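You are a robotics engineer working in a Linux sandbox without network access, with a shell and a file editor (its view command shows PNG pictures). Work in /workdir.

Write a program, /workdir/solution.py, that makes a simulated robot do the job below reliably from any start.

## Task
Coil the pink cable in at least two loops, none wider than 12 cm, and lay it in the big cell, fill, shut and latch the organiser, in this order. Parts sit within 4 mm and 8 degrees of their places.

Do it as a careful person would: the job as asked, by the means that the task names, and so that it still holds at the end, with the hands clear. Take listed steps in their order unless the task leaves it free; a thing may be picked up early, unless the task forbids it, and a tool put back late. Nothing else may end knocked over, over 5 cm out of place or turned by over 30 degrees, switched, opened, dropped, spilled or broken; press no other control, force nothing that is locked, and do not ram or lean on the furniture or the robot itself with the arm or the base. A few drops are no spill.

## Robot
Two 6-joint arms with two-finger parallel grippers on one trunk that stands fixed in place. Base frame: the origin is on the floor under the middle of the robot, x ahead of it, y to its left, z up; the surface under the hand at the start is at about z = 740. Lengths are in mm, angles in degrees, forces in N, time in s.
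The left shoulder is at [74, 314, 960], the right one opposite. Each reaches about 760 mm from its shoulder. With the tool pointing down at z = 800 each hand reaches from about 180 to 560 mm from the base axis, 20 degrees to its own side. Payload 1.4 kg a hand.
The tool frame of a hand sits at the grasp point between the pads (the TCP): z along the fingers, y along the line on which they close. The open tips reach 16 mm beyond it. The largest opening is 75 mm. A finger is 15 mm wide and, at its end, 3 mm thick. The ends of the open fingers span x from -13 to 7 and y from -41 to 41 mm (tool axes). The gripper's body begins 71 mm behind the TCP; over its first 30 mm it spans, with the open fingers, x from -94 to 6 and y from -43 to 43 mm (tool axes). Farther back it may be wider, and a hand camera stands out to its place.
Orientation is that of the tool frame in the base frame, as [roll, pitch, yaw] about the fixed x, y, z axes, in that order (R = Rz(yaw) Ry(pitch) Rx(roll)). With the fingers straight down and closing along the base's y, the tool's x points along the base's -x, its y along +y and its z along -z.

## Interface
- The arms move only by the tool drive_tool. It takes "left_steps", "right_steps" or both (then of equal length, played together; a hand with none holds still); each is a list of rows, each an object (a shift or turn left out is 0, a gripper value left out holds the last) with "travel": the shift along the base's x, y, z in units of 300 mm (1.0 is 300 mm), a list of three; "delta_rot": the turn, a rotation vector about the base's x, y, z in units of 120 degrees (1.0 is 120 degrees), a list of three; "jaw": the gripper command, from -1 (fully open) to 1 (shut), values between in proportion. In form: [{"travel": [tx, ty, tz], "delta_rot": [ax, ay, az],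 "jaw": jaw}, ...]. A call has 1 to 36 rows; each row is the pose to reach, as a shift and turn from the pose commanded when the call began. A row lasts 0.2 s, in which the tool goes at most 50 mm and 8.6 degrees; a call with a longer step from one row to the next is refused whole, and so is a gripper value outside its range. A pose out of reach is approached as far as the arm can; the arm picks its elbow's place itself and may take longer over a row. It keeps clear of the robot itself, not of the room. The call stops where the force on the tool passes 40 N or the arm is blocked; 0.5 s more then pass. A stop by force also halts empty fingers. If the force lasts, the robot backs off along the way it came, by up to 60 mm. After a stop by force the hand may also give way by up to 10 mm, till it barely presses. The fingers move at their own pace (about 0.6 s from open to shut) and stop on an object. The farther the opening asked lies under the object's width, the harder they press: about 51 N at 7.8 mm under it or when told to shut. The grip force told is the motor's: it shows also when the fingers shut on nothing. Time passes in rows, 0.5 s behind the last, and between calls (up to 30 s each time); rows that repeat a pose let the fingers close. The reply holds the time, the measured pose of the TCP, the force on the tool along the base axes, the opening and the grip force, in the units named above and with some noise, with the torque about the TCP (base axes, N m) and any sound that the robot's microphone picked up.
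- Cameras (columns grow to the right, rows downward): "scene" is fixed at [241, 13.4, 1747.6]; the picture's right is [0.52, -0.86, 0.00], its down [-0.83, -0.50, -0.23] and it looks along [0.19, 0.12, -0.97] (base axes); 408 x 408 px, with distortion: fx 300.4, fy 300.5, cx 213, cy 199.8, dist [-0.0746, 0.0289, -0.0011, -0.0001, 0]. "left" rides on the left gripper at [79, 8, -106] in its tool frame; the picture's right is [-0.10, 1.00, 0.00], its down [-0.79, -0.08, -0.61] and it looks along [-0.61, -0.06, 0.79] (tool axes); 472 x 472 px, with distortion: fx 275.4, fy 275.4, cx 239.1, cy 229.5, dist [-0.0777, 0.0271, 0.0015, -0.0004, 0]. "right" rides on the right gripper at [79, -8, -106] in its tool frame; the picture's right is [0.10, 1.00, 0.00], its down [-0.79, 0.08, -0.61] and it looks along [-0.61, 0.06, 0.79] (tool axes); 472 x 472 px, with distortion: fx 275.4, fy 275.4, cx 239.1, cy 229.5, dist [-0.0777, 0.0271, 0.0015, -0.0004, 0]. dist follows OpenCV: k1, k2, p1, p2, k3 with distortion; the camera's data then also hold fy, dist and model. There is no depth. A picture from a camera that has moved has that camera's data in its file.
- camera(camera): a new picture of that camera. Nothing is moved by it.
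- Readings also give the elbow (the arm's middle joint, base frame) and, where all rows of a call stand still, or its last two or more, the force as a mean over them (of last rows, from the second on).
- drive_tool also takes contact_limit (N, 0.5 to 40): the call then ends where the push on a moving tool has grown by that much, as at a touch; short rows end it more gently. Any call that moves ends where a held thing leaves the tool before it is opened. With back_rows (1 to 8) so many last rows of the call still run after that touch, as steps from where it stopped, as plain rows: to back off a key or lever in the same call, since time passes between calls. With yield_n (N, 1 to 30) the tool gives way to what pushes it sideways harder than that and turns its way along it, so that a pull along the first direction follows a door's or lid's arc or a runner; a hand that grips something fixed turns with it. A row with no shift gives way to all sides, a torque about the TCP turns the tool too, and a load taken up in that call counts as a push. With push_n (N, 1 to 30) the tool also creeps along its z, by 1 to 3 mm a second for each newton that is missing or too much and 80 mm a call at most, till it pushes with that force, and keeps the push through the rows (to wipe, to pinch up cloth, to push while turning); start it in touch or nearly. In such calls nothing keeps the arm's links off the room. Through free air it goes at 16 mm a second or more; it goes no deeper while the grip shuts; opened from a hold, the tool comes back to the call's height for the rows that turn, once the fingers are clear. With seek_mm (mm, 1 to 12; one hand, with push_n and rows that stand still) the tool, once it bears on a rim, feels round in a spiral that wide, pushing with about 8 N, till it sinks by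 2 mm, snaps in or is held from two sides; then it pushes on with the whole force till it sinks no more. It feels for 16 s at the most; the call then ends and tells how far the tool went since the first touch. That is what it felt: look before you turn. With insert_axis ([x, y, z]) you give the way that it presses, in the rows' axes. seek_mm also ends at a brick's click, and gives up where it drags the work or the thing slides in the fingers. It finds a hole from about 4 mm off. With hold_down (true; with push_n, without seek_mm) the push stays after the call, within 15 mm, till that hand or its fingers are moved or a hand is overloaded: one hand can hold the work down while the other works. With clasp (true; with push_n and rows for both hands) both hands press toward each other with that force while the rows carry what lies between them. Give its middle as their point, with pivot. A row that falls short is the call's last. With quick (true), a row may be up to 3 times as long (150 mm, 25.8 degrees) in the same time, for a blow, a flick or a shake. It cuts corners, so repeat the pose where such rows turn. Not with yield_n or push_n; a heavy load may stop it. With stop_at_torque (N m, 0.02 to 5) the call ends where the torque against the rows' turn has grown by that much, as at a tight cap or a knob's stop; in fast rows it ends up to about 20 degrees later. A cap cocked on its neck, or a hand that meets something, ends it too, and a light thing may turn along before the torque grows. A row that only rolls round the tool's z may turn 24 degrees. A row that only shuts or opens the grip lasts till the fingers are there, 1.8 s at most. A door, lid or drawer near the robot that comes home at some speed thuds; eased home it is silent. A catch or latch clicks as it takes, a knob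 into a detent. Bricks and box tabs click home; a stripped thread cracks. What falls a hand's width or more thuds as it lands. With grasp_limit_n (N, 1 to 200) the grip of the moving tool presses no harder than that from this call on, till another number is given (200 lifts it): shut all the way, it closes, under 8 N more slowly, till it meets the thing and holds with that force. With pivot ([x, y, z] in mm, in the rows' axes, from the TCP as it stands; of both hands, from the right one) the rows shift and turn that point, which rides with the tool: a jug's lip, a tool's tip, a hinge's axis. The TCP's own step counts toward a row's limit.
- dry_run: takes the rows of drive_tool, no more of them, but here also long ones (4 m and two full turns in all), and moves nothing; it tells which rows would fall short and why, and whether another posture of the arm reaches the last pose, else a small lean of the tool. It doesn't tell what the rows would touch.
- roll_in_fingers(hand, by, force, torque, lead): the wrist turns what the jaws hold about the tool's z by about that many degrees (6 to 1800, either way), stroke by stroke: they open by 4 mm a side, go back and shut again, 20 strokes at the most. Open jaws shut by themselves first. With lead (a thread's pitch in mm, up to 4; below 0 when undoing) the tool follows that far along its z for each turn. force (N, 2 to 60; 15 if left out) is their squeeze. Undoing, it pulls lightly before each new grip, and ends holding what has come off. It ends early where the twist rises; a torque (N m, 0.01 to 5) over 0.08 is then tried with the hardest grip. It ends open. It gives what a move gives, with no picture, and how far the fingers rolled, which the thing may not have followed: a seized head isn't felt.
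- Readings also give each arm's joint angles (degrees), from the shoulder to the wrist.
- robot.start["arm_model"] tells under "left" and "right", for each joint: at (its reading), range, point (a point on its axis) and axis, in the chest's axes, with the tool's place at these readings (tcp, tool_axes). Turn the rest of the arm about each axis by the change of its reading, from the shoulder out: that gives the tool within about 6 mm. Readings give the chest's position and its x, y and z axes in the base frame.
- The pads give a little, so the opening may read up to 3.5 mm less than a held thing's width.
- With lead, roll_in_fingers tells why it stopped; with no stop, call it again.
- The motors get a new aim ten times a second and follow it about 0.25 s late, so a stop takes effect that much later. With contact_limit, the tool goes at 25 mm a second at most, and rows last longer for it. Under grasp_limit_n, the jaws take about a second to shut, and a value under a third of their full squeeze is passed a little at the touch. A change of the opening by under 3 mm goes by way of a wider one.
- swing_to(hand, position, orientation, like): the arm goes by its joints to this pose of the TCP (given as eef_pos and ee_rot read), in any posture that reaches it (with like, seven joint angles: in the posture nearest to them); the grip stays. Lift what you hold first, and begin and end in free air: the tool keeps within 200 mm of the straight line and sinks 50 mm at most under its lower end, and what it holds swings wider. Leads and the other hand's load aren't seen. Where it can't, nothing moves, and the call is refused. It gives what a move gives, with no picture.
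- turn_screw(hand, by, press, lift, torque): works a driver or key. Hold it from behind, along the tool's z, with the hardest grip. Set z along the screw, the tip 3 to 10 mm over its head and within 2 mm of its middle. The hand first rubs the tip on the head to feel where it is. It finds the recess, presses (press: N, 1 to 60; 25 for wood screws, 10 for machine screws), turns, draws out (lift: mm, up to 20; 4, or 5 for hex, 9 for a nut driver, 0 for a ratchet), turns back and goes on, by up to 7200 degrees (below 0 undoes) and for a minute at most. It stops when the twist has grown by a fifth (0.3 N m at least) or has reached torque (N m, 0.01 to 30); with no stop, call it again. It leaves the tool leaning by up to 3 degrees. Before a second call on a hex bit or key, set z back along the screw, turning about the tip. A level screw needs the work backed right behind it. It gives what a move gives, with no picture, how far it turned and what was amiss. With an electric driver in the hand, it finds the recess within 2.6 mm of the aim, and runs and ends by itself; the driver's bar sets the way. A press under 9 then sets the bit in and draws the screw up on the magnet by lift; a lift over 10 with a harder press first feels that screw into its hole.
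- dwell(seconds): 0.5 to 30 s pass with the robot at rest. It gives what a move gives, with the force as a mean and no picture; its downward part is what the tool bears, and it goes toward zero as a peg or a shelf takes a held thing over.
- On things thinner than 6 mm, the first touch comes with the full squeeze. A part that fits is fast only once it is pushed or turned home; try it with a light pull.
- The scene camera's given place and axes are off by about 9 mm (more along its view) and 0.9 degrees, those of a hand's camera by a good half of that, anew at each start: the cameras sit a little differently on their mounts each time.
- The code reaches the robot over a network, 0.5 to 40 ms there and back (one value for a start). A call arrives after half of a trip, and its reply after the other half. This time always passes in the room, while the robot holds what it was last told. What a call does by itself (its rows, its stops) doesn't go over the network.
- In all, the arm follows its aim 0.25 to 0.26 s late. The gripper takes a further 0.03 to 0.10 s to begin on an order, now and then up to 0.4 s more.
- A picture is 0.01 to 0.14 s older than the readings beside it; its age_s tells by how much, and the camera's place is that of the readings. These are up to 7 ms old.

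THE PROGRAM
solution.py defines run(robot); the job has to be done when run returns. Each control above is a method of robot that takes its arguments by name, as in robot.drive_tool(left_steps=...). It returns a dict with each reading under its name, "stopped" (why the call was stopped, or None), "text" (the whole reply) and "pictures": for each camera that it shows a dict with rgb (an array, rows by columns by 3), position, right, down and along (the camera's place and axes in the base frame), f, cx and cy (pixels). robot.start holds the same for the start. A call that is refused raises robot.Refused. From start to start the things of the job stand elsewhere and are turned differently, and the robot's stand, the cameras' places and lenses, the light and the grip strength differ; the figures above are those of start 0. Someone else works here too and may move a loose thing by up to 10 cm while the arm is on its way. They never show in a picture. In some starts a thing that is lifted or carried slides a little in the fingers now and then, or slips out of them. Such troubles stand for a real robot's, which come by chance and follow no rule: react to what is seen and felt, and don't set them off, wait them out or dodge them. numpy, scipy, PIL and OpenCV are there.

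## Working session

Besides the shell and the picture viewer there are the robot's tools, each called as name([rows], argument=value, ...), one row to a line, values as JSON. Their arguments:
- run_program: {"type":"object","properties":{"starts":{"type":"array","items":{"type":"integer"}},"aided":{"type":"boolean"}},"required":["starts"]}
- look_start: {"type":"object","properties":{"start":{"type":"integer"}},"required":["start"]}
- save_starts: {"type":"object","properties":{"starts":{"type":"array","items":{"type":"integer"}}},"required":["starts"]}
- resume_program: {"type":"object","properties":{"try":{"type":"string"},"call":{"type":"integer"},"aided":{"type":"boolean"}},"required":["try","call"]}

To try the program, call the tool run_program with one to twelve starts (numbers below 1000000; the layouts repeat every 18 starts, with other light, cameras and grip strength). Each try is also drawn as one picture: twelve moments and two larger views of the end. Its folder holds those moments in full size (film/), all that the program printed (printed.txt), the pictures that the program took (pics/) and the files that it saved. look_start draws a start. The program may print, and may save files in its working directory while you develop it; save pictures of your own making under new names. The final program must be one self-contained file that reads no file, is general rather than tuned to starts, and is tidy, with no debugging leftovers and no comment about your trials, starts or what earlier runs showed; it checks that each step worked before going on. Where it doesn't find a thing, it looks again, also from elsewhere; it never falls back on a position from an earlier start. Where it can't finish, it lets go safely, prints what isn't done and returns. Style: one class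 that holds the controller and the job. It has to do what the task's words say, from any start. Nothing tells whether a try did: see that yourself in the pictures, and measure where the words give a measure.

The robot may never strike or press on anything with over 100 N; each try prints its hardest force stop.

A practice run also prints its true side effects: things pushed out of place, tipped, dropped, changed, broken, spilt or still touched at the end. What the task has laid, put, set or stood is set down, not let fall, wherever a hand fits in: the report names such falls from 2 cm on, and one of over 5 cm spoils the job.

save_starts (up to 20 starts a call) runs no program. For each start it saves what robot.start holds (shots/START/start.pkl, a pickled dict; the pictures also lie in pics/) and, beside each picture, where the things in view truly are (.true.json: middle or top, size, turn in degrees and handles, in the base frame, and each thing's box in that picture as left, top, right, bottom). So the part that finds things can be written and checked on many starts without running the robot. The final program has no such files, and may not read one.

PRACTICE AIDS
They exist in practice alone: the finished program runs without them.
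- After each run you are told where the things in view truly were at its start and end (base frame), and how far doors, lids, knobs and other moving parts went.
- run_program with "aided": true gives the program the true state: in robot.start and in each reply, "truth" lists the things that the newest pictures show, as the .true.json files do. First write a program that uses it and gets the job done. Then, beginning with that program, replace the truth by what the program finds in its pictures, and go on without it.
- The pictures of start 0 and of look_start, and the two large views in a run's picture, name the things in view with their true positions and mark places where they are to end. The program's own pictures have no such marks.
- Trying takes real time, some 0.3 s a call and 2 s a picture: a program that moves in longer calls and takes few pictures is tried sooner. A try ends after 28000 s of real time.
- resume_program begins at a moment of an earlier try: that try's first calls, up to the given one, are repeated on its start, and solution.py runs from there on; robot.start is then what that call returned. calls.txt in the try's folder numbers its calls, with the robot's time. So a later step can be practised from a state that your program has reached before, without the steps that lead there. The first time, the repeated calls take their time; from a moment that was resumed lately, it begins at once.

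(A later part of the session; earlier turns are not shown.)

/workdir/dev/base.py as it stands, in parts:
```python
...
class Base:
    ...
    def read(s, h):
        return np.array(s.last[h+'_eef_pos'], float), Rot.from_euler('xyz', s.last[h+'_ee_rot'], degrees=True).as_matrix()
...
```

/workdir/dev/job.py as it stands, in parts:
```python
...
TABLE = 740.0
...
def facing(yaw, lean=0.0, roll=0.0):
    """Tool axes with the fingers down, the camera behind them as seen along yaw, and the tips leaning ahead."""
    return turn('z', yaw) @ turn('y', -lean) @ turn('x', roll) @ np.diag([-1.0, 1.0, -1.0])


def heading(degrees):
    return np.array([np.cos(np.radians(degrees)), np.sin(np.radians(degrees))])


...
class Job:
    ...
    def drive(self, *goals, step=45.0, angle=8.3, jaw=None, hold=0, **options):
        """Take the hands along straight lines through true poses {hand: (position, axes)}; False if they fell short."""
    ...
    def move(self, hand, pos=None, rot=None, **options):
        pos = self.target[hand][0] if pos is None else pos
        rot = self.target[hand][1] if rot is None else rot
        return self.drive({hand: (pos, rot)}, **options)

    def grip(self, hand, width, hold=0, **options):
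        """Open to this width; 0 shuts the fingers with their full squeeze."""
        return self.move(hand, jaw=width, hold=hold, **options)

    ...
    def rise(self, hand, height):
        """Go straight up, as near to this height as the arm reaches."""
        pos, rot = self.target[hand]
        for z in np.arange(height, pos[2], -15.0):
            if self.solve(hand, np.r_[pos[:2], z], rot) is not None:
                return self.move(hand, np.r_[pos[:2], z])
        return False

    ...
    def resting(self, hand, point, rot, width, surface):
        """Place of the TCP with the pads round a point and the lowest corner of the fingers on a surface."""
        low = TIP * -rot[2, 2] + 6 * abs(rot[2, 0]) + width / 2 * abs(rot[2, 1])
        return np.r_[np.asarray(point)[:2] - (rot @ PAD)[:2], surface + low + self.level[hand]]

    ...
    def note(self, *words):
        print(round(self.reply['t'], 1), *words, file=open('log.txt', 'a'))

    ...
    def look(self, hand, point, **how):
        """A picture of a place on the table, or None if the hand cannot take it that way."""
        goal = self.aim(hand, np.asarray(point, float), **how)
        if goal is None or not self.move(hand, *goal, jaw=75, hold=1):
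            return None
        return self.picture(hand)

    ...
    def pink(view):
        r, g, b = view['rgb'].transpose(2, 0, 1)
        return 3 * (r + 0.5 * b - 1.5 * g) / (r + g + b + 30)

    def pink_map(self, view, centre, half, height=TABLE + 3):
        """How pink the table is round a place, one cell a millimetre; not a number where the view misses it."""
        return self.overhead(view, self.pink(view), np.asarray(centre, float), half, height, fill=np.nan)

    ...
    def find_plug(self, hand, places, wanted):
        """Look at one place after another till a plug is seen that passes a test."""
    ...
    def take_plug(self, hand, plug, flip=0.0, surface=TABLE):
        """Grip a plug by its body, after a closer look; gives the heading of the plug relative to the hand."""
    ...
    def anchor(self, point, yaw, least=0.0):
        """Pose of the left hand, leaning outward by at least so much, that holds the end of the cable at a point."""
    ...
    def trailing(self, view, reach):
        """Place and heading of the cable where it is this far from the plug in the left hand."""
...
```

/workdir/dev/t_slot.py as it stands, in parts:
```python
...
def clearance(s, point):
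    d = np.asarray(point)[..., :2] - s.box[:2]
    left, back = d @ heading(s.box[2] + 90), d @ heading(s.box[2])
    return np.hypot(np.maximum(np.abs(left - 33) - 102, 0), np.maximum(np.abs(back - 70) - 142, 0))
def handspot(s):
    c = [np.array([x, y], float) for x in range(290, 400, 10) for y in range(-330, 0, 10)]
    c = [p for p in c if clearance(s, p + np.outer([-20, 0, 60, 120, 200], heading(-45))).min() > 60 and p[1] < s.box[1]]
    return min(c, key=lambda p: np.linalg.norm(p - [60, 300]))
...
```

View /workdir/start0/pics/000_scene.png

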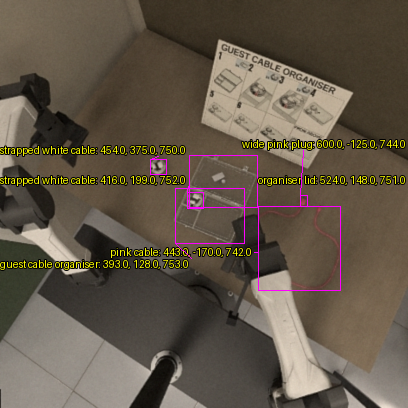

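```bash
cd /workdir && cat dev/t_slot.py dev/hook.py dev/mk.sh dev/tiles.sh && sed -n 292,398p dev/job.py
```

```text
def raw(s, hand, box=(90, 390)):
    v = s.picture(hand); a, b = box; im = cv2.resize(np.uint8(np.clip(v['rgb'][a:b, a:b, ::-1] * 1.4, 0, 255)), (241, 241), interpolation=cv2.INTER_AREA)
    s.tiles = getattr(s, 'tiles', []) + [im]
    tiles = s.tiles + [np.zeros_like(s.tiles[0])] * (-len(s.tiles) % 7)
    cv2.imwrite('tiles.png', np.vstack([np.hstack(tiles[k:k + 7]) for k in range(0, len(tiles), 7)]))
def clearance(s, point):
    d = np.asarray(point)[..., :2] - s.box[:2]
    left, back = d @ heading(s.box[2] + 90), d @ heading(s.box[2])
    return np.hypot(np.maximum(np.abs(left - 33) - 102, 0), np.maximum(np.abs(back - 70) - 142, 0))
def handspot(s):
    c = [np.array([x, y], float) for x in range(290, 400, 10) for y in range(-330, 0, 10)]
    c = [p for p in c if clearance(s, p + np.outer([-20, 0, 60, 120, 200], heading(-45))).min() > 60 and p[1] < s.box[1]]
    return min(c, key=lambda p: np.linalg.norm(p - [60, 300]))
def test(s, robot):
    import os
    views = s.survey()
    pickle.dump(dict(views=views, error=s.error, box=s.box, start={k: v for k, v in robot.start.items() if k != 'pictures'}), open('cal.pkl', 'wb'))
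    angle, gap = [(55, 7), (65, 7), (75, 7), (85, 9)][int(os.getcwd().split('start')[-1]) // 18 % 4]
    s.note('variant', angle, gap)
    plug = s.find_plug('right', [(470, -200), (480, -360), (480, -60)], lambda plug: plug[2] > 14.5)
    s.take_plug('right', plug)
    spot = handspot(s)
    yaw = min(135, s.radial('right', spot) + 105)
    far = spot + 300 * heading(-50)
    s.move('right', [min(s.target['right'][0][0], 450), s.target['right'][0][1], 880])
    s.move('right', np.r_[far, 1010], s.tilted('right', far, 60, 35))
    rot = facing(yaw)
    pos = s.resting('right', spot, rot, 32, TABLE + 5)
    s.move('right', pos + [0, 0, 25], rot, step=30); s.move('right', pos, step=12)
    s.grip('right', 32); s.rise('right', 830)
    view = s.look('right', spot + 60 * heading(-45), yaw=0, height=900)
    plug = min(s.plugs(view, spot, 130), key=lambda p: np.linalg.norm(p[0] - spot))
    top = s.pink_map(view, spot, 220)
    cells = s.follow(top, plug[0] - 16 * heading(plug[1]) - spot + 220, plug[1] + 180, 150)
    s.show(view, spot, 220, cells)
    s.note('laid', spot, plug, len(cells))
    point, course = cells[56] - 220 + spot, bearing(cells[61] - cells[51])
    s.move('right', [330, -420, 900], facing(-20))
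    if not s.take_plug('left', plug, 180): return s.note('no left')
    s.move('left', *s.anchor(np.r_[plug[0], 748], plug[1] - 180, 40), step=20)
    view = s.look('right', point + [20, -40], yaw=0, height=900)
    if view:
        top = s.pink_map(view, spot, 220); pink = np.argwhere(np.nan_to_num(top) > 0.5) - 220 + spot
        point = pink[np.linalg.norm(pink - point, axis=1).argmin()]; near = pink[np.linalg.norm(pink - point, axis=1) < 12]; point = near.mean(0)
        s.show(view, spot, 220, cell=point - spot + 220, yaw=course, width=36)
    rot = facing(np.clip(course, -60, -10))
    pos = s.resting('right', point, rot, 36, TABLE)
    s.move('right', pos + [0, 0, 45], rot, jaw=36); s.move('right', pos + [0, 0, 9], step=20)
    lag = np.clip(s.pose('right')[0] - s.target['right'][0], -8, 8)
    for deeper in (4, 8, 12):
        s.move('right', pos - lag - [0, 0, deeper], step=5, hold=1)
        above = s.pose('right')[0][2] - pos[2]
        if above + deeper > 2.0: break
    s.level['right'] += np.clip(above, -4, 4)
    s.grip('right', gap, hold=2)
    floor = s.target['right'][0][2] + 1
    s.note('slot', point, course, lag, above, deeper, floor); raw(s, 'right')
    pickle.dump(dict(error=s.error, box=s.box, level=s.level), open('state.pkl', 'wb')); s.note('BOTH')
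    bench = np.array([400., -400]); L0 = plug[0]; end = np.array([400., 470])
    for n, u in enumerate((0.03, 0.15, 0.3, 0.5, 0.7, 0.9, 1.0)):
        S = point + (bench - point) * min(1, 2 * u); P = L0 + (end - L0) * u
        d = np.linalg.norm(P - S); pull = bearing(P - S)
        ok = s.drive({'right': (np.r_[S, floor], facing(pull - 180 + angle)), 'left': s.anchor(np.r_[P, 765 + 0.22 * d], pull - 180, 40 * (1 - u))}, step=12)
        s.note('draw', round(s.span()), s.reply['left_ft_force'], s.reply['right_ft_force'], s.opening('right'), s.pose('left')[0] - s.target['left'][0], s.pose('right')[0] - s.target['right'][0])
        if n in (1, 2, 3, 4, 6): raw(s, 'right')
        if not ok: return
    s.grip('right', 0, hold=3); s.note('held', s.opening('right'))
    s.move('right', s.target['right'][0] + [0, 0, 12])
    C = bench + [20, 0]; R = 42
    s.drive(*[{'right': (np.r_[C + R * heading(y - 90), floor + 12], facing(y)), 'left': s.anchor([400, 470 - 25 - 1.0 * (y + 90), 900], -90, 0)} for y in range(-30, 91, 30)], step=20)
    s.move('right', s.target['right'][0] - [0, 0, 7], step=10); s.grip('right', 30); s.rise('right', 850)
    for y in (265, 130, 0):
        s.move('left', *s.anchor((400, y, 820), -90, 0), step=20)
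        v = s.look('right', (410, -350), yaw=0, height=950)
        if v: s.show(v, np.array([410, -330]), 200)


import pickle, traceback
def run(robot):
    np.set_printoptions(precision=1, suppress=True, linewidth=200, legacy='1.25')
    if 'RESUME' in globals():
        now = robot.start; robot.start = pickle.load(open(f'/workdir/runs/{RESUME}/cal.pkl', 'rb'))['start']; s = Job(robot)
        s.__dict__.update(pickle.load(open(f'/workdir/runs/{RESUME}/{globals().get("STATE", "state")}.pkl', 'rb'))); s.reply = {**s.reply, **now}
        s.command = {h: s.reading(h) for h in HANDS}; s.target = {h: s.pose(h) for h in HANDS}
    else: s = Job(robot)
    try: test(s, robot)
    except Exception: s.note(traceback.format_exc()[-900:]); print('EXC')
cd /workdir; cat dev/job.py dev/$1.py dev/hook.py > solution.py; python -m py_compile solution.py
cd /workdir; python - "$@" <<'P'
import cv2,numpy as np,glob,sys
I=[cv2.imread(f) for f in sorted(glob.glob(f'runs/{sys.argv[1]}_start*/{sys.argv[2] if len(sys.argv)>2 else "tiles"}.png'))]
print(sorted(glob.glob(f'runs/{sys.argv[1]}_start*/tiles.png')))
cv2.imwrite('v/a.png',np.vstack([np.vstack([i,np.full((4,i.shape[1],3),255,np.uint8)]) for i in I]))
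P
        """A picture of a hand's camera with the joint readings that go with it."""
        self.reply = {**self.reply, **self.robot.camera(camera=hand)}
        shot = self.reply['pictures'][hand]
        rgb = np.asarray(shot['rgb'], np.float32)
        return dict(hand=hand, rgb=rgb, angles=self.angles(hand), tool=self.reading(hand),
                    focal=np.array([shot['f'], shot['fy']]), middle=np.array([shot['cx'], shot['cy']]),
                    dist=np.array(shot['dist'], float), pos=np.array(shot['position'], float),
                    rot=np.array([shot['right'], shot['down'], shot['along']], float).T,
                    bright=np.log(cv2.GaussianBlur(0.6 * rgb[..., 2] + 0.4 * rgb[..., 1], (0, 0), 0.7) + 25))

    def camera(self, view):
        """True place and axes of the camera that took a view."""
        hand, error = view['hand'], self.error[view['hand']]
        pos, rot = self.corrected(hand, view['angles'], view['pos'], view['rot'])
        tool = self.chain(hand, view['angles'] + error[:6])[1]
        return pos + tool @ error[6:9], spin(tool @ error[9:]) @ rot

    def project(self, view, points, camera=None):
        """Pixels of points in the base frame; those out of sight land outside the picture."""
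        pos, rot = camera or self.camera(view)
        local = (np.asarray(points, float) - pos) @ rot
        x, y = (local[..., k] / np.maximum(local[..., 2], 1e-3) for k in (0, 1))
        r2 = np.minimum(x * x + y * y, 3.0)
        k1, k2, p1, p2, k3 = view['dist']
        radial = 1 + r2 * (k1 + r2 * (k2 + r2 * k3))
        bent = np.stack([x * radial + 2 * p1 * x * y + p2 * (r2 + 2 * x * x),
                         y * radial + 2 * p2 * x * y + p1 * (r2 + 2 * y * y)], -1)
        return np.where((r2 < 3.0)[..., None], bent * view['focal'] + view['middle'], -99.0)

    def overhead(self, view, layer, centre, half, height, yaw=0.0, cell=1.0, fill=0.0):
        """A layer of a view on a level plane: rows run along yaw, columns to the left of it."""
        rows, cols = (np.arange(-(n // cell), n // cell + 1) * cell for n in np.broadcast_to(half, 2))
        flat = centre[:2] + rows[:, None, None] * heading(yaw) + cols[None, :, None] * heading(yaw + 90)
        pixels = self.project(view, np.dstack([flat, np.full(flat.shape[:2], height)])).astype(np.float32)
        return cv2.remap(layer, pixels[..., 0], pixels[..., 1], cv2.INTER_LINEAR, borderValue=fill)

    def aim(self, hand, point, yaw=0.0, lean=0.0, roll=0.0, height=920.0):
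        """A reachable pose, leaning more if need be, whose camera has the point in the clear part of its picture."""
        for extra in (0, 10, 20, 30, 40):
            rot = facing(yaw, lean + extra, roll)
            eye, ray = rot @ CAMERA, rot @ np.array([-0.28, 0.0, 0.96])
            pos = np.r_[point[:2] - eye[:2] + ray[:2] * (height + eye[2] - TABLE) / ray[2], height]
            if (pos + rot @ [-130, 0, -130])[0] < 570 and self.reachable(hand, pos, rot):
                return pos, rot
        return None

    def look(self, hand, point, **how):
        """A picture of a place on the table, or None if the hand cannot take it that way."""
        goal = self.aim(hand, np.asarray(point, float), **how)
        if goal is None or not self.move(hand, *goal, jaw=75, hold=1):
            return None
        return self.picture(hand)

    def radial(self, hand, point):
        """Heading from the arm's first axis to a point."""
        return bearing(np.asarray(point)[:2] - self.arm[hand]['points'][0, :2])

    # ---------------------------------------------------------------- the organiser and the calibration

    def placed(self, points, box=None):
        """Base-frame place of (left, back, height) points of the organiser."""
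        box = self.box if box is None else box
        points = np.asarray(points, float)
        flat = box[:2] + points[..., :1] * heading(box[2] + 90) + points[..., 1:2] * heading(box[2])
        return np.concatenate([flat, points[..., 2:]], -1)

    def spot_box(self, view, centre=(330, 20), radius=190, yaws=np.arange(-50, 51, 2.0)):
        """Score and pose of the best match of the organiser's rim in a view."""
        centre, best, half = np.array(centre, float), (0.0, None), radius + 150
        for yaw in yaws:
            top = self.overhead(view, view['bright'], centre, half, RIM, yaw, 2.0, np.nan)
            ridges = []
            for axis in (0, 1):
                ridge = np.nan_to_num(top - np.maximum(np.roll(top, 2, axis), np.roll(top, -2, axis)))
                ridge = ndi.uniform_filter1d(np.clip(ridge, -0.03, 0.08), 7, 1 - axis)
                ridges.append(ndi.maximum_filter1d(ridge, 3, axis).clip(0))
            score = 0
            for (a, b), weight in zip(LINES[:RIM_LINES, :, 1::-1], (1, 1, 1, 1, 2, 2)):
                axis, length = int(a[0] != b[0]), int(np.linalg.norm(b - a) / 2)
                line = ndi.uniform_filter1d(ridges[axis], length, 1 - axis) * length * weight
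                score = score + np.roll(line, -np.round((a + b) / 4).astype(int), (0, 1))
            score = score[75:-75, 75:-75]
            if score.max() > best[0]:
                back, left = (np.array(np.unravel_index(score.argmax(), score.shape)) - radius // 2) * 2.0
                best = score.max(), np.r_[centre + back * heading(yaw) + left * heading(yaw + 90), yaw]
        return best

    def edges(self, view, box, lines, reach):
        """Points on the organiser's lines, each with the nearest bright ridge in the view and the normal there."""
        counts = (np.linalg.norm(lines[:, 1] - lines[:, 0], axis=1) / 4).astype(int)
        points = np.vstack([np.linspace(a, b, n) for (a, b), n in zip(lines, counts)])
        ahead = points + np.repeat((lines[:, 1] - lines[:, 0]) / counts[:, None], counts, 0)
        pixels = self.project(view, self.placed(points, box))
        along = self.project(view, self.placed(ahead, box)) - pixels
        along /= np.linalg.norm(along, axis=1)[:, None] + 1e-9
        normal = np.c_[-along[:, 1], along[:, 0]]
        offsets = np.arange(-reach - 3, reach + 3.1, 0.5)
        across = pixels[:, None] + offsets[:, None] * normal[:, None]
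        profile = np.mean([ndi.map_coordinates(view['bright'], (across + k * along[:, None]).T[::-1], order=1,
                                               cval=np.nan).T for k in (-2, 0, 2)], 0)
        flanks = profile[:, :-12], profile[:, 12:]
        ridge = np.nan_to_num(profile[:, 6:-6] - 0.6 * np.maximum(*flanks) - 0.4 * np.minimum(*flanks))
        offsets = offsets[6:-6]
        peak = (ridge * np.exp(-0.5 * (offsets / reach) ** 2)).argmax(1)
        inner = np.clip(peak, 1, len(offsets) - 2)
        before, top, after = (ridge[np.arange(len(ridge)), inner + k] for k in (-1, 0, 1))
        offset = offsets[inner] + np.clip(0.25 * (before - after) / np.minimum(before - 2 * top + after, -1e-6), -.5, .5)
```

```bash
cd /workdir && cat dev/rod.py dev/off.py && cat runs/029_start13/log.txt | cut -c1-250
```

```text
import numpy as np, mujoco, cv2
from scipy.spatial.transform import Rotation as Rot
from scipy.interpolate import splprep, splev
def resample(P,n):
    P=np.asarray(P,float); s=np.r_[0,np.cumsum(np.linalg.norm(np.diff(P,axis=0),axis=1))]
    t=np.linspace(0,s[-1],n); return np.c_[[np.interp(t,s,P[:,k]) for k in range(P.shape[1])]].T
def smooth(P,n=400):
    t,u=splprep(np.asarray(P,float).T,s=0); return np.array(splev(np.linspace(0,1,n),t)).T
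def quat(R): return Rot.from_matrix(R).as_quat()[[3,0,1,2]]
class Rod:
    """shape: 2D polyline (mm) from the wide plug's back to the small plug's back. z=0 is the table."""
    def __init__(s,shape,Lgb=80,gj=0.7,mu=0.6,mub=0.4,ky=1/45,mw=0.2,ms=0.08,n=44,L=885,box=None,dt=0.002,keep=1.0):
        P=resample(shape,n+1); e=np.diff(P,axis=0); a=np.unwrap(np.arctan2(e[:,1],e[:,0]))
        a=np.r_[a[0],a,a[-1]]; l=L/n/1000; rho=0.02; EI=rho*9.81*(Lgb/1000)**3; s.EI=EI
        s.n=n; s.l=l; s.ky=ky*1000*l
        lens=np.r_[0.038,np.full(n,l),0.028]; s.lens=lens; mid=(n+2)//2; s.mid=mid
        k=EI/l; dmp=k*0.02; arm=max(k*dt*dt*1.0,2e-8)
        def geom(i,sg):
            c=sg*lens[i]/2
            if i==0: return f'<geom type="box" pos="{c} 0 0" size="0.019 0.0075 0.004" mass="{mw*rho}"/>'
            if i==n+1: return f'<geom type="box" pos="{c} 0 0" size="0.014 0.0055 0.003" mass="{ms*rho}"/>'
            return f'<geom type="capsule" fromto="0 0 0 {sg*lens[i]} 0 0" size="0.0019" mass="{rho*l}"/>'
        def J(i): return ''.join(f'<joint name="{ax}{i}" axis="{v}" stiffness="{k*g}" damping="{dmp*g}" armature="{arm}"/>' for ax,v,g in (('z','0 0 1',1),('y','0 1 0',1),('x','1 0 0',gj)))
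        fw=''.join(f'<body name="b{i}" pos="{lens[i-1]} 0 0">{J(i)}{geom(i,1)}' for i in range(mid+1,n+2))+'</body>'*(n+1-mid)
        bw=''.join(f'<body name="b{i}" pos="{0 if i==mid-1 else -lens[i+1]} 0 0">{J(i)}{geom(i,-1)}' for i in range(mid-1,-1,-1))+'</body>'*mid
        B=''
        if box is not None:
            w=lambda x,y,sx,sy,z=.0135,sz=.0135: f'<geom type="box" pos="{x} {y} {z}" size="{sx} {sy} {sz}" friction="{mub}" priority="2" contype="1" conaffinity="0"/>'
            B=f'<body pos="{box[0]/1000} {box[1]/1000} 0" euler="0 0 {box[2]}">'+w(0,.0335,.064,.1015,-.003,.005)+w(.063,.0335,.001,.1015)+w(-.063,.0335,.001,.1015)+w(0,-.067,.064,.001)+w(0,.067,.064,.001)+w(0,.134,.064,.001)+w(0,.1,.001,.033)+w(.031,.1,.028,.028,.012,.01)+\
              f'<geom type="box" pos="0.131 .0335 .0165" euler="0 8.4 0" size=".065 .1015 .002" friction="{mub}" priority="2" contype="1" conaffinity="0"/></body>'
        H=''.join(f'<body name="h{h}" mocap="true" pos="0 0 2"/>'+''.join(f'<body name="f{h}{j}" mocap="true" pos="0 {j} 3"><geom type="box" size="0.005 0.002 0.03" pos="0 0 0.03" friction="0.8" priority="3" contype="1" conaffinity="0"/></body>' for j in (0,1)) for h in (0,1))
        E=''.join(f'<weld name="w{h}_{i}" body1="h{h}" body2="b{i}" active="false" solref="0.004 1" solimp="0.999 0.9999 0.001" torquescale="0.05"/>' for h in (0,1) for i in range(n+2))
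        xml=f'''<mujoco><option timestep="{dt}" integrator="implicitfast" cone="elliptic" impratio="10" tolerance="1e-6" iterations="20" jacobian="sparse"/>
<default><geom friction="{mu}" solref="0.005 1" solimp="0.97 0.995 0.001"/></default>
<worldbody><geom type="plane" size="2 2 .1" priority="1" contype="1" conaffinity="0"/>{B}{H}<body name="b{mid}"><freejoint/>{geom(mid,1)}{fw}{bw}</body></worldbody><equality>{E}</equality></mujoco>'''
        s.m=m=mujoco.MjModel.from_xml_string(xml); s.d=d=mujoco.MjData(m); s.box=box
        s.bid=np.array([m.body(f'b{i}').id for i in range(n+2)])
        ids=[i for i in range(n+2) if i!=mid]
        s.qz=np.array([m.joint(f'z{i}').qposadr[0] for i in ids]); s.qy=s.qz+1; s.qx=s.qz+2
        ang=np.array([a[i]-a[i-1] if i>mid else a[i]-a[i+1] for i in ids])
        d.qpos[s.qz]=ang; m.qpos_spring[s.qz]=ang*keep
        d.qpos[:3]=[*(P[mid-1]/1000),0.004]; d.qpos[3:7]=[np.cos(a[mid]/2),0,0,np.sin(a[mid]/2)]
        s.hand=[None,None]; s.log=[]; s.hp=[None,None]
        s.run(0.3)
    def pts(s):
        X=s.d.xpos[s.bid]; A=s.d.xmat[s.bid].reshape(-1,3,3)[:,:,0]; m=s.mid
        return 1000*np.vstack([X[:m]-A[:m]*s.lens[:m,None],X[m:],X[-1]+A[-1]*s.lens[-1]])
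    def seg(s,i):
        P=s.pts(); return (P[i]+P[i+1])/2, s.d.xmat[s.bid[i]].reshape(3,3).copy()
    def plastic(s):
        q,r=s.d.qpos,s.m.qpos_spring; dz,dy=q[s.qz]-r[s.qz],q[s.qy]-r[s.qy]; n=np.hypot(dz,dy)+1e-9
        f=np.maximum(0,1-s.ky/n); r[s.qz]+=f*dz; r[s.qy]+=f*dy
    def run(s,T,fn=None):
        n=max(1,int(round(T/s.m.opt.timestep)))
        for k in range(n):
            if fn: fn((k+1)/n)
            mujoco.mj_step(s.m,s.d)
            if k%10==0: s.plastic()
    def setp(s,h,p,R):
        s.hp[h]=(np.array(p,float),R); s.d.mocap_pos[3*h]=np.array(p)/1000; s.d.mocap_quat[3*h]=quat(R)
    def grab(s,h,segs,p=None,R=None):
        segs=np.atleast_1d(segs); c,Rs=s.seg(segs[0])
        if p is None: p=c
        if R is None: R=Rot.from_euler('z',np.arctan2(Rs[1,0],Rs[0,0])).as_matrix()
        s.setp(h,p,R)
        for i in segs:
            e=s.m.equality(f'w{h}_{i}').id; b=s.bid[i]; Rb=s.d.xmat[b].reshape(3,3); c=s.seg(i)[0]/1000
            s.m.eq_data[e,:3]=Rb.T@(c-s.d.xpos[b]); s.m.eq_data[e,3:6]=R.T@(c-np.array(p)/1000); s.m.eq_data[e,6:10]=quat(R.T@Rb); s.d.eq_active[e]=1
    def release(s,h):
        s.d.eq_active[h*(s.n+2):(h+1)*(s.n+2)]=0; s.hp[h]=None
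    def move(s,T,*tg):
        """tg: (h, p, rotvec degrees)"""
        st=[(h,s.hp[h][0],np.array(p,float),s.hp[h][1],np.radians(rv)) for h,p,rv in tg]
        def fn(u):
            for h,p0,p1,R0,rv in st: s.setp(h,p0+(p1-p0)*u,Rot.from_rotvec(rv*u).as_matrix()@R0)
        s.run(T,fn)
    def snap(s,t=''): s.log.append((t,s.pts(),[None if h is None else h[0].copy() for h in s.hp]))
def draw(log,box=None,c=(0,0),span=400,size=260,cols=6):
    ims=[]
    for t,P,H in log:
        k=size/span; im=np.full((size+size//2,size,3),245,np.uint8)
        tp=lambda p:(int((size/2-(p[1]-c[1])*k)*16),int((size/2-(p[0]-c[0])*k)*16)); sd=lambda p:(tp(p)[0],int((size*1.5-4-p[2]*k)*16))
        if box is not None:
            R=Rot.from_euler('z',box[2],degrees=True).as_matrix()[:2,:2]
            Q=np.array([[62,66],[62,-66],[-62,-66],[-62,66]])@R.T+box[:2]
            cv2.polylines(im,[np.int32([tp(q) for q in Q])],True,(90,90,90),1,cv2.LINE_AA,4)
            cv2.rectangle(im,sd([0,box[1]+66,27]),sd([0,box[1]-66,0]),(90,90,90),1,cv2.LINE_AA,4)
        for i in np.argsort(P[1:,2]+P[:-1,2]):
            z=(P[i,2]+P[i+1,2])/2; col=(140,60,230) if z<12 else (0,150,230) if z<27 else (200,120,0)
            w=4 if i==0 else 3 if i==len(P)-2 else 1
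            cv2.line(im,tp(P[i]),tp(P[i+1]),col,w,cv2.LINE_AA,4); cv2.line(im,sd(P[i]),sd(P[i+1]),col,w,cv2.LINE_AA,4)
        for h in H:
            if h is not None: cv2.circle(im,tp(h),60,(0,140,0),1,cv2.LINE_AA,4)
        cv2.putText(im,str(t),(3,12),0,0.4,(0,0,0),1); im[:,-1]=0; im[-1]=0; ims.append(im)
    while len(ims)%cols: ims.append(np.zeros_like(ims[0]))
    return np.vstack([np.hstack(ims[r:r+cols]) for r in range(0,len(ims),cols)])
px1=[(292,130),(290,155),(285,180),(268,205),(240,217),(200,221),(160,218),(125,225),(95,245),(78,275),(68,310),(57,410),(64,455),(85,495),(125,522),(170,538),(260,555),(340,565),(400,568),(450,562),(490,548),(520,520),(545,472),(555,420),(558,360),(555,320),(538,287),(510,265),(465,254),(420,240),(396,218),(386,190),(386,160),(390,138)]
S1=smooth([(543-v*.6,-83-u*.6) for u,v in px1])
px13=[(68,138),(55,163),(44,188),(22,202),(0,212),(-17,235),(-14,263),(0,283),(30,314),(62,337),(100,346),(140,342),(200,318),(260,293),(300,272),(320,238),(314,202),(285,178),(235,164),(200,168),(175,187),(155,210),(132,219),(113,210),(109,188),(120,168)]
S13=smooth([(533-v,12-u) for u,v in px13])
import pickle, sys, numpy as np, cv2, json, glob
sys.path.insert(0,'/workdir/dev')
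from job import *
np.set_printoptions(precision=1, suppress=True, linewidth=200, legacy='1.25')
class R: pass
def load(run, name='cal.pkl'):
    d=pickle.load(open(f'/workdir/runs/{run}/{name}','rb')); r=R(); r.start=d['start']; s=Job(r); s.error=d['error']; s.box=d['box']
    s.note=lambda *w: print(*w)
    return s,d
def overlay(s,v,k=2):
    im=cv2.resize(np.uint8(np.clip(v['rgb'][...,::-1]*1.3,0,255)),None,fx=k,fy=k,interpolation=cv2.INTER_CUBIC)
    for a,b in LINES:
        for p in s.project(v,s.placed(np.linspace(a,b,14))): cv2.circle(im,tuple(np.int32((p+.5)*k*16-8)),20,(0,0,255),-1,cv2.LINE_AA,4)
    return im
def sheet(ims,cols,path):
    ims=list(ims)
    while len(ims)%cols: ims.append(np.zeros_like(ims[0]))
    cv2.imwrite(path,np.vstack([np.hstack(ims[r:r+cols]) for r in range(0,len(ims),cols)]))
def startview(st,h):
    shot=st['pictures'][h]; rgb=np.asarray(shot['rgb'],np.float32)
    return dict(hand=h,rgb=rgb,dist=np.array(shot['dist'],float),focal=np.array([shot['f'],shot['fy']]),middle=np.array([shot['cx'],shot['cy']]),pos=np.array(shot['position'],float),rot=np.array([shot['right'],shot['down'],shot['along']],float).T,angles=np.array(st[h+'_joint angles'])[JOINTS],bright=np.log(cv2.GaussianBlur(0.6 * rgb[..., 2] + 0.4 * rgb[..., 1], (0, 0), 0.7) + 25))
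def shot(k):
    st=pickle.load(open(f'/workdir/shots/{k}/start.pkl','rb')); r=R(); r.start=st; T={}
    for f in glob.glob(f'/workdir/shots/{k}/pics/*.true.json'):
        for t in json.load(open(f))['things']: T[t['name']]=t
    return Job(r),st,T
37.3 box [355.6  88.6 -10. ] [(31, 496), (28, 345), (30, 430), (29, 493), (29, 368), (26, 322), (33, 299), (23, 413), (20, 458), (23, 495), (19, 499), (21, 438)] [-0.9 -0.7  1.5  0.2 -2.6 -4.1 -5.4  0.9  4.3  0.4 -0.2 -0.2] [-1.4  0.1  1.4  2.1 -2.1 
37.3 variant 55 7
42.4 plug right (array([383.8, -74.7]), -36.624739835455436, 17.439088914585774) [(array([383.4, -69.1]), -36.314943950765866, 15.970562748477139)]
45.9 pinch right [383. -69.] 40 lag [3.1 1.2 4.6] err [ 0.8  0.2 -1.5] 4 [-0.1, -0.4, 2.7]
47.4 held 14.4
63.2 laid [290. -50.] (array([293.6, -54.2]), 159.2668687468287, 15.492422502470642) 75
68.6 plug left (array([293.6, -54.2]), 159.2668687468287, 15.492422502470642) [(array([301.3, -54.5]), 159.74907716670393, 16.08800749063506)]
72.2 pinch left [301. -54.] 40 lag [ 0.1 -2.   7. ] err [ 0.2 -2.2  2. ] 4 [-0.5, 0.4, 4.4]
73.6 held 14.1
76.1 short: 10 ["left hand out of reach, approached as far as the arm can: row 5 (row 5: the arm would meet the robot's body; short by 8.0 mm and 7.0 degrees)", "left joints allow a turn about the tool's z of: [160.0, 0.0]"]
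79.5 short: 58 ['right hand out of reach, approached as far as the arm can: row 2 (row 2: the arm would meet the other arm; short by 15.0 mm and 2.0 degrees)', "right joints allow a turn about the tool's z of: [0.0, -160.0]"]
80.2 short: 92 ['right hand out of reach, approached as far as the arm can: row 1 (row 1: the arm would meet the other arm; short by 18.0 mm and 0.0 degrees)', "right joints allow a turn about the tool's z of: [0.0, -160.0]"]
81.0 short: 55 ['right hand out of reach, approached as far as the arm can: row 1 (row 1: the arm would meet the other arm; short by 4.0 mm and 0.0 degrees)', "right joints allow a turn about the tool's z of: [0.0, -160.0]"]
82.3 slot [424.1 -59.6] -17.040068187984986 [0. 0. 0.] 96.53806612625385 4 852.0384755598295
82.3 BOTH
83.1 short: 41 ["left hand out of reach, approached as far as the arm can: row 1 (row 1: the arm would meet the robot's body; short by 6.0 mm and 1.0 degrees)", "left joints allow a turn about the tool's z of: [160.0, 0.0]", "right joints allow a tur
83.1 draw 158 [0.0, -1.9, 0.3] [-3.0, -2.5, -0.3] 6.1 [0. 0. 0.] [0. 0. 0.]
```

```bash
cd /workdir && python - <<'P'
import re
t=open('dev/t_slot.py').read()
a=t.index('def handspot'); b=t.index('def test')
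t=t[:a]+'''def handspot(s):
    c = [np.array([x, y], float) for x in range(360, 420, 10) for y in range(-330, -40, 10)]
    c = [p for p in c if clearance(s, p + np.outer([0, 60, 120], heading(-90))).min() > 50 and p[1] < s.box[1]]
    return min(c, key=lambda p: np.linalg.norm(p - [60, 300]))
'''+t[b:]
a=t.index("    yaw = min(135"); b=t.index("    s.grip('right', 32)")
t=t[:a]+'''    far = np.array([spot[0] + 20, max(spot[1] - 330, -480)])
    s.move('right', [min(s.target['right'][0][0], 450), s.target['right'][0][1], 880])
    s.move('right', np.r_[far, 930], facing(60))
    rot = facing(85)
    pos = s.resting('right', spot, rot, 32, TABLE + 5)
    s.drive({'right': (np.r_[0.5 * (far + spot), 785], rot)}, {'right': (pos + [0, 0, 20], rot)}, step=30); s.move('right', pos, step=12)
'''+t[b:]
t=t.replace("spot + 60 * heading(-45)","spot + 60 * heading(-90)")
t=t.replace("s.move('left', *s.anchor(np.r_[plug[0], 748], plug[1] - 180, 40), step=20)","if not s.move('left', *s.anchor(np.r_[plug[0], 750], np.clip(plug[1] - 180, -130, -75), 44), step=20): return")
t=t.replace("s.move('right', pos + [0, 0, 45], rot, jaw=36); s.move('right', pos + [0, 0, 9], step=20)","if not (s.move('right', pos + [0, -60, 70], rot, jaw=36) and s.move('right', pos + [0, 0, 35], rot) and s.move('right', pos + [0, 0, 9], step=20)): return")
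t=t.replace("rot = facing(np.clip(course, -60, -10))","rot = facing(np.clip(course + 45, -50, -10))")
t=t.replace("40 * (1 - u))","44 * (1 - u))")
open('dev/t_slot.py','w').write(t)
P
sh dev/mk.sh t_slot
```

```text
(no output)
```

run_program(starts=[13,31,49,67], aided=true)

```text
start 13: the program ran to its end; ended at 62 s after 47 calls; force stops 0; side effects: none; picture: runs/030_start13/film.png
truly, at the start (base frame, mm): pink cable middle [277.0, -136.0, 742.0]; big cell top [363.0, 90.0, 742.0], turned -100.0 degrees; guest cable organiser middle [366.0, 123.0, 753.0], turned -100.0 degrees; strapped white cable middle [410.0, 183.0, 752.0], turned -100.0 degrees; strapped white cable middle [439.0, 411.0, 750.0], turned 117.0 degrees; small pink plug middle [364.0, -117.0, 743.0], turned -127.0 degrees; wide pink plug middle [401.0, -70.0, 744.0], turned -127.0 degrees; organiser lid middle [497.0, 101.0, 751.0], turned to 188.4 degrees (shut 0.0, open 200.0)
truly, at the end (base frame, mm): pink cable middle [255.0, -169.0, 742.0]; big cell top [363.0, 90.0, 742.0], turned -100.0 degrees; guest cable organiser middle [366.0, 123.0, 753.0], turned -100.0 degrees; strapped white cable middle [410.0, 183.0, 752.0], turned -100.0 degrees; strapped white cable middle [439.0, 411.0, 750.0], turned 117.0 degrees; small pink plug middle [364.0, -117.0, 743.0], turned -127.0 degrees; wide pink plug middle [382.0, -40.0, 745.0], turned -41.0 degrees; right organiser latch middle [560.0, 33.0, 743.0], turned to 88.0 degrees (shut 0.0, open 110.0); organiser lid middle [497.0, 101.0, 751.0], turned to 188.4 degrees (shut 0.0, open 200.0); left organiser latch middle [578.0, 143.0, 743.0], turned to 88.0 degrees (shut 0.0, open 110.0)
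truly, parts that move: organiser lid turns from 0 (shut) to 200 (open) degrees: 188.4 at the start, 188.4 to 188.4 on the way, 188.4 at the end; right organiser latch turns from 0 (shut) to 110 (open) degrees: 88 at the start, 88 to 88 on the way, 88 at the end; left organiser latch turns from 0 (shut) to 110 (open) degrees: 88 at the start, 88 to 88 on the way, 88 at the end
EXC

start 31: the program ran to its end; ended at 63 s after 47 calls; force stops 0; side effects: none; picture: runs/030_start31/film.png
truly, at the start (base frame, mm): pink cable middle [277.0, -136.0, 742.0]; big cell top [363.0, 90.0, 742.0], turned -100.0 degrees; guest cable organiser middle [366.0, 123.0, 753.0], turned -100.0 degrees; strapped white cable middle [410.0, 183.0, 752.0], turned -100.0 degrees; strapped white cable middle [439.0, 411.0, 750.0], turned 117.0 degrees; small pink plug middle [364.0, -117.0, 743.0], turned -127.0 degrees; wide pink plug middle [401.0, -70.0, 744.0], turned -127.0 degrees; organiser lid middle [497.0, 101.0, 751.0], turned to 188.4 degrees (shut 0.0, open 200.0); leaflet middle [719.0, 193.0, 873.0], turned -75.0 degrees
truly, at the end (base frame, mm): pink cable middle [253.0, -167.0, 741.0]; big cell top [363.0, 90.0, 742.0], turned -100.0 degrees; guest cable organiser middle [366.0, 123.0, 753.0], turned -100.0 degrees; strapped white cable middle [410.0, 183.0, 752.0], turned -100.0 degrees; strapped white cable middle [439.0, 411.0, 750.0], turned 117.0 degrees; small pink plug middle [364.0, -117.0, 743.0], turned -127.0 degrees; wide pink plug middle [381.0, -38.0, 745.0], turned -53.0 degrees; right organiser latch middle [560.0, 33.0, 743.0], turned to 88.0 degrees (shut 0.0, open 110.0); organiser lid middle [497.0, 101.0,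 751.0], turned to 188.4 degrees (shut 0.0, open 200.0); left organiser latch middle [578.0, 143.0, 743.0], turned to 88.0 degrees (shut 0.0, open 110.0)
truly, parts that move: organiser lid turns from 0 (shut) to 200 (open) degrees: 188.4 at the start, 188.4 to 188.4 on the way, 188.4 at the end; right organiser latch turns from 0 (shut) to 110 (open) degrees: 88 at the start, 88 to 88 on the way, 88 at the end; left organiser latch turns from 0 (shut) to 110 (open) degrees: 88 at the start, 88 to 88 on the way, 88 at the end
EXC

start 49: the program ran to its end; ended at 77 s after 57 calls; force stops 0; side effects: guest lead a is still touched; picture: runs/030_start49/film.png
truly, at the start (base frame, mm): pink cable middle [277.0, -136.0, 742.0]; big cell top [363.0, 90.0, 742.0], turned -100.0 degrees; guest cable organiser middle [366.0, 123.0, 753.0], turned -100.0 degrees; strapped white cable middle [410.0, 183.0, 752.0], turned -100.0 degrees; strapped white cable middle [439.0, 411.0, 750.0], turned 117.0 degrees; small pink plug middle [364.0, -117.0, 743.0], turned -127.0 degrees; wide pink plug middle [401.0, -70.0, 744.0], turned -127.0 degrees; organiser lid middle [497.0, 101.0, 751.0], turned to 188.4 degrees (shut 0.0, open 200.0)
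truly, at the end (base frame, mm): pink cable middle [257.0, -171.0, 743.0]; big cell top [363.0, 90.0, 742.0], turned -100.0 degrees; guest cable organiser middle [366.0, 123.0, 753.0], turned -100.0 degrees; strapped white cable middle [410.0, 183.0, 752.0], turned -100.0 degrees; strapped white cable middle [439.0, 411.0, 750.0], turned 117.0 degrees; wide pink plug middle [391.0, -48.0, 754.0], turned -40.0 degrees; small pink plug middle [364.0, -117.0, 743.0], turned -127.0 degrees; organiser lid middle [497.0, 101.0, 751.0], turned to 188.4 degrees (shut 0.0, open 200.0); leaflet middle [719.0, 193.0, 873.0], turned -75.0 degrees
truly, parts that move: organiser lid turns from 0 (shut) to 200 (open) degrees: 188.4 at the start, 188.4 to 188.4 on the way, 188.4 at the end; right organiser latch turns from 0 (shut) to 110 (open) degrees: 88 at the start, 88 to 88 on the way, 88 at the end; left organiser latch turns from 0 (shut) to 110 (open) degrees: 88 at the start, 88 to 88 on the way, 88 at the end

start 67: the program ran to its end; ended at 58 s after 45 calls; force stops 0; side effects: none; picture: runs/030_start67/film.png
truly, at the start (base frame, mm): pink cable middle [277.0, -136.0, 742.0]; big cell top [362.0, 90.0, 742.0], turned -100.0 degrees; guest cable organiser middle [366.0, 123.0, 753.0], turned -100.0 degrees; strapped white cable middle [410.0, 183.0, 752.0], turned -100.0 degrees; strapped white cable middle [439.0, 412.0, 750.0], turned 117.0 degrees; small pink plug middle [364.0, -117.0, 743.0], turned -127.0 degrees; wide pink plug middle [401.0, -70.0, 744.0], turned -127.0 degrees; organiser lid middle [497.0, 101.0, 751.0], turned to 188.4 degrees (shut 0.0, open 200.0)
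truly, at the end (base frame, mm): pink cable middle [255.0, -168.0, 742.0]; big cell top [362.0, 90.0, 742.0], turned -100.0 degrees; guest cable organiser middle [366.0, 123.0, 753.0], turned -100.0 degrees; strapped white cable middle [410.0, 183.0, 752.0], turned -100.0 degrees; strapped white cable middle [439.0, 412.0, 750.0], turned 117.0 degrees; small pink plug middle [364.0, -117.0, 743.0], turned -127.0 degrees; wide pink plug middle [392.0, -49.0, 745.0], turned -62.0 degrees; right organiser latch middle [560.0, 33.0, 743.0], turned to 88.0 degrees (shut 0.0, open 110.0); organiser lid middle [497.0, 101.0, 751.0], turned to 188.4 degrees (shut 0.0, open 200.0); left organiser latch middle [578.0, 144.0, 743.0], turned to 88.0 degrees (shut 0.0, open 110.0)
truly, parts that move: organiser lid turns from 0 (shut) to 200 (open) degrees: 188.4 at the start, 188.4 to 188.4 on the way, 188.4 at the end; right organiser latch turns from 0 (shut) to 110 (open) degrees: 88 at the start, 88 to 88 on the way, 88 at the end; left organiser latch turns from 0 (shut) to 110 (open) degrees: 88 at the start, 88 to 88 on the way, 88 at the end
EXC
```

```bash
cd /workdir && sh dev/tiles.sh 030; for f in runs/030*/log.txt; do echo $f; tail -n +6 $f | cut -c1-220; done
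```

```text
['runs/030_start13/tiles.png', 'runs/030_start31/tiles.png', 'runs/030_start49/tiles.png', 'runs/030_start67/tiles.png']
runs/030_start13/log.txt
62.2 laid [360. -50.] (array([366.9, -48. ]), 48.63506397574346, 15.970562748477139) 61
62.2 Traceback (most recent call last):
  File "solution.py", line 737, in run
    try: test(s, robot)
         ~~~~^^^^^^^^^^
  File "solution.py", line 688, in test
    point, course = cells[56] - 220 + spot, bearing(cells[61] - cells[51])
                                                    ~~~~~^^^^
IndexError: index 61 is out of bounds for axis 0 with size 61

runs/030_start31/log.txt
63.1 laid [360. -50.] (array([368. , -45.4]), 36.94888462403094, 15.970562748477139) 56
63.1 Traceback (most recent call last):
  File "solution.py", line 737, in run
    try: test(s, robot)
         ~~~~^^^^^^^^^^
  File "solution.py", line 688, in test
    point, course = cells[56] - 220 + spot, bearing(cells[61] - cells[51])
                    ~~~~~^^^^
IndexError: index 56 is out of bounds for axis 0 with size 56

runs/030_start49/log.txt
59.4 laid [360. -50.] (array([377.5, -49.6]), 37.556158875417125, 15.970562748477139) 63
66.2 plug left (array([377.5, -49.6]), 37.556158875417125, 15.970562748477139) [(array([380.8, -50.4]), 37.55320419281353, 15.970562748477139)]
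69.9 pinch left [381. -50.] 40 lag [-1.9 -2.2  7.1] err [ 0.9 -1.3  0.9] 4 [-1.7, 0.7, 4.1]
71.2 held 14.8
75.8 short: 59 ['right hand out of reach, approached as far as the arm can: row 7 (row 7: the arm would meet the other arm; short by 16.0 mm and 1.0 degrees)', "right joints allow a turn about the tool's z of: [90.0, 0.0
77.1 short: 91 ['right hand out of reach, approached as far as the arm can: row 1 (row 1: the arm would meet the other arm; short by 29.0 mm and 2.0 degrees)', "right joints allow a turn about the tool's z of: [90.0, -50
runs/030_start67/log.txt
57.9 laid [360. -50.] (array([375.2, -52.5]), 28.61831478778708, 16.08800749063506) 53
57.9 Traceback (most recent call last):
  File "solution.py", line 737, in run
    try: test(s, robot)
         ~~~~^^^^^^^^^^
  File "solution.py", line 688, in test
    point, course = cells[56] - 220 + spot, bearing(cells[61] - cells[51])
                    ~~~~~^^^^
IndexError: index 56 is out of bounds for axis 0 with size 53
```

View /workdir/v/a.png

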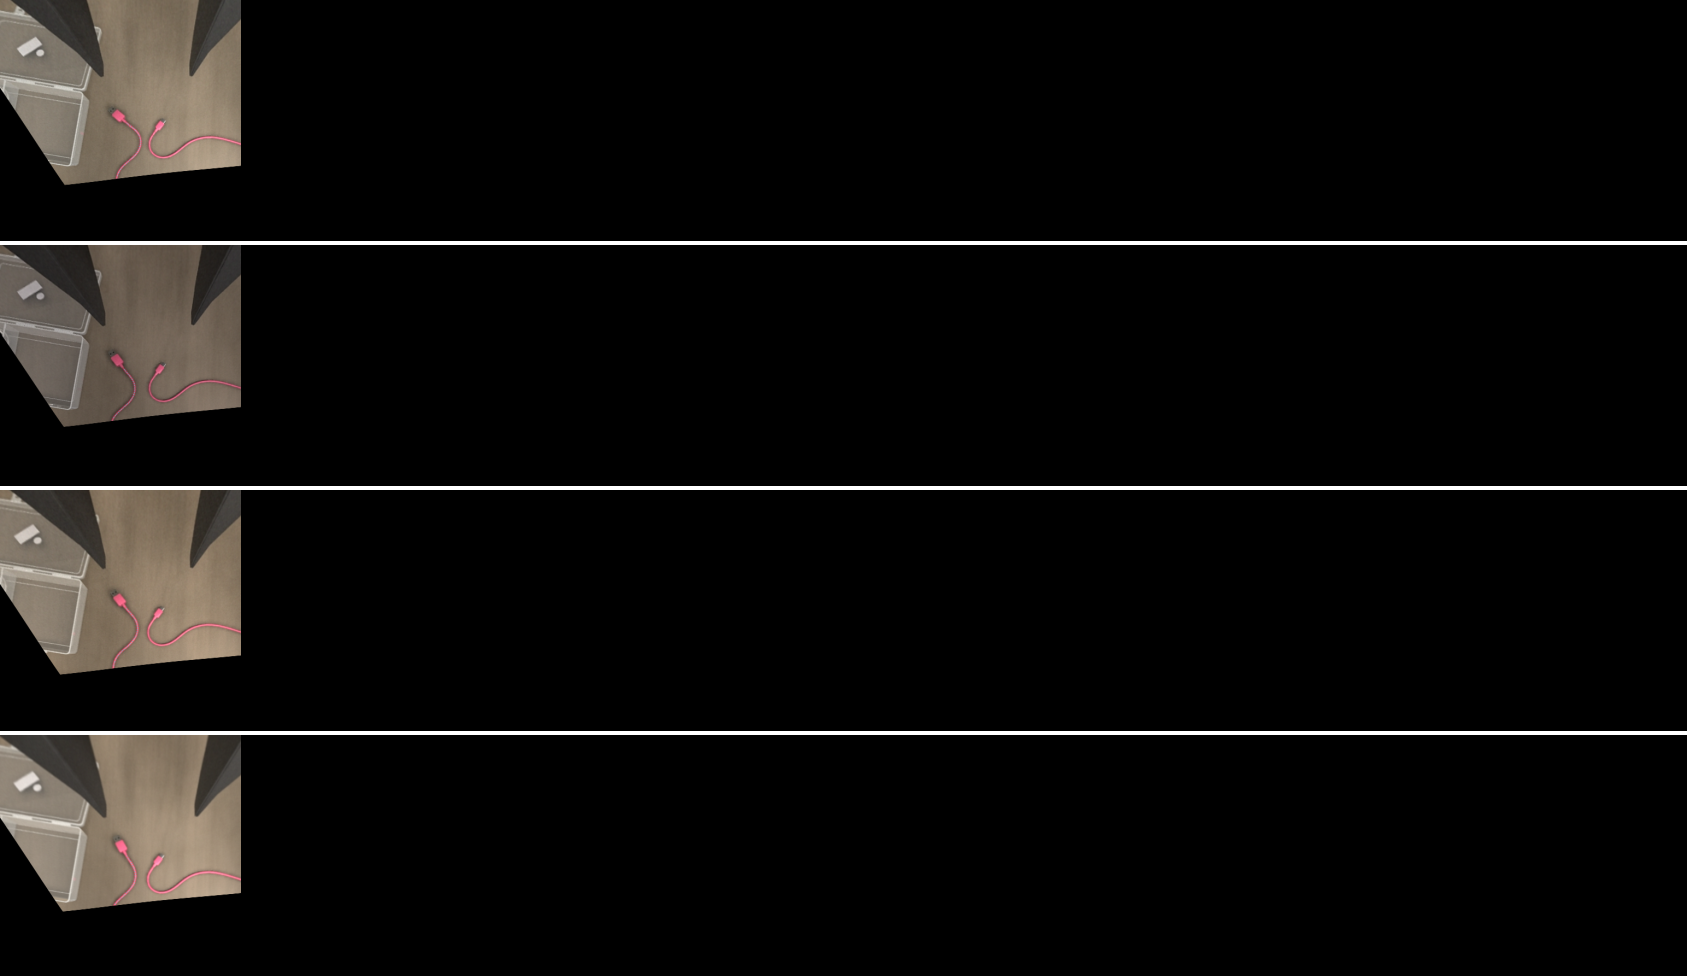

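```bash
cd /workdir
python - <<'P'
t=open('dev/t_slot.py').read()
a=t.index("    far = np.array"); b=t.index("    lag = np.clip")
t=t[:a]+'''    s.move('right', [min(s.target['right'][0][0], 450), s.target['right'][0][1], 810])
    rot = facing(60)
    pos = s.resting('right', spot, rot, 32, TABLE + 5)
    s.move('right', pos + [0, 0, 40], rot); s.move('right', pos, step=12)
    s.grip('right', 32); s.rise('right', 850)
    s.move('right', [330, -420, 900], facing(-20))
    plug = s.find_plug('left', [spot], lambda p: np.linalg.norm(p[0] - spot) < 50 and p[2] > 14)
    if not s.take_plug('left', plug, 180): return s.note('no left')
    L0 = spot + [70, 20]
    s.move('left', *s.anchor(np.r_[L0 + [30, -20], 810], -60, 30)); s.move('left', *s.anchor(np.r_[L0, 785], -70, 44), step=20)
    view = s.look('right', L0 + [-70, -160], yaw=0, height=930)
    top = s.pink_map(view, L0 + [-50, -100], 220); pink = np.argwhere(np.nan_to_num(top) > 0.5) - 220 + L0 + [-50, -100]
    point, course = s.trailing(view, 170)
    near = pink[np.linalg.norm(pink - point, axis=1) < 14]; point = near.mean(0)
    s.note('strand', point, course)
    s.move('left', *s.anchor(np.r_[L0, 785], -110, 48), step=20)
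    rot = facing(np.clip(course + 40, -90, -10))
    pos = s.resting('right', point, rot, 70, TABLE)
    if not (s.move('right', pos + [0, -60, 70], rot, jaw=70) and s.move('right', pos + [0, 0, 35], rot) and s.move('right', pos + [0, 0, 9], step=20)): return
'''+t[b:]
t=t.replace("L0 = plug[0]; ","").replace("765 + 0.22 * d","755 + 0.22 * d").replace("pull - 180, 44 * (1 - u))","min(pull - 180, -110 + 40 * u), 48 * (1 - u))")
t=t.replace("S = point + (bench - point) * min(1, 2 * u)","S = point + (bench - point) * min(1, 3 * u)")
open('dev/t_slot.py','w').write(t)
P
sh dev/mk.sh t_slot
```

```text
(no output)
```

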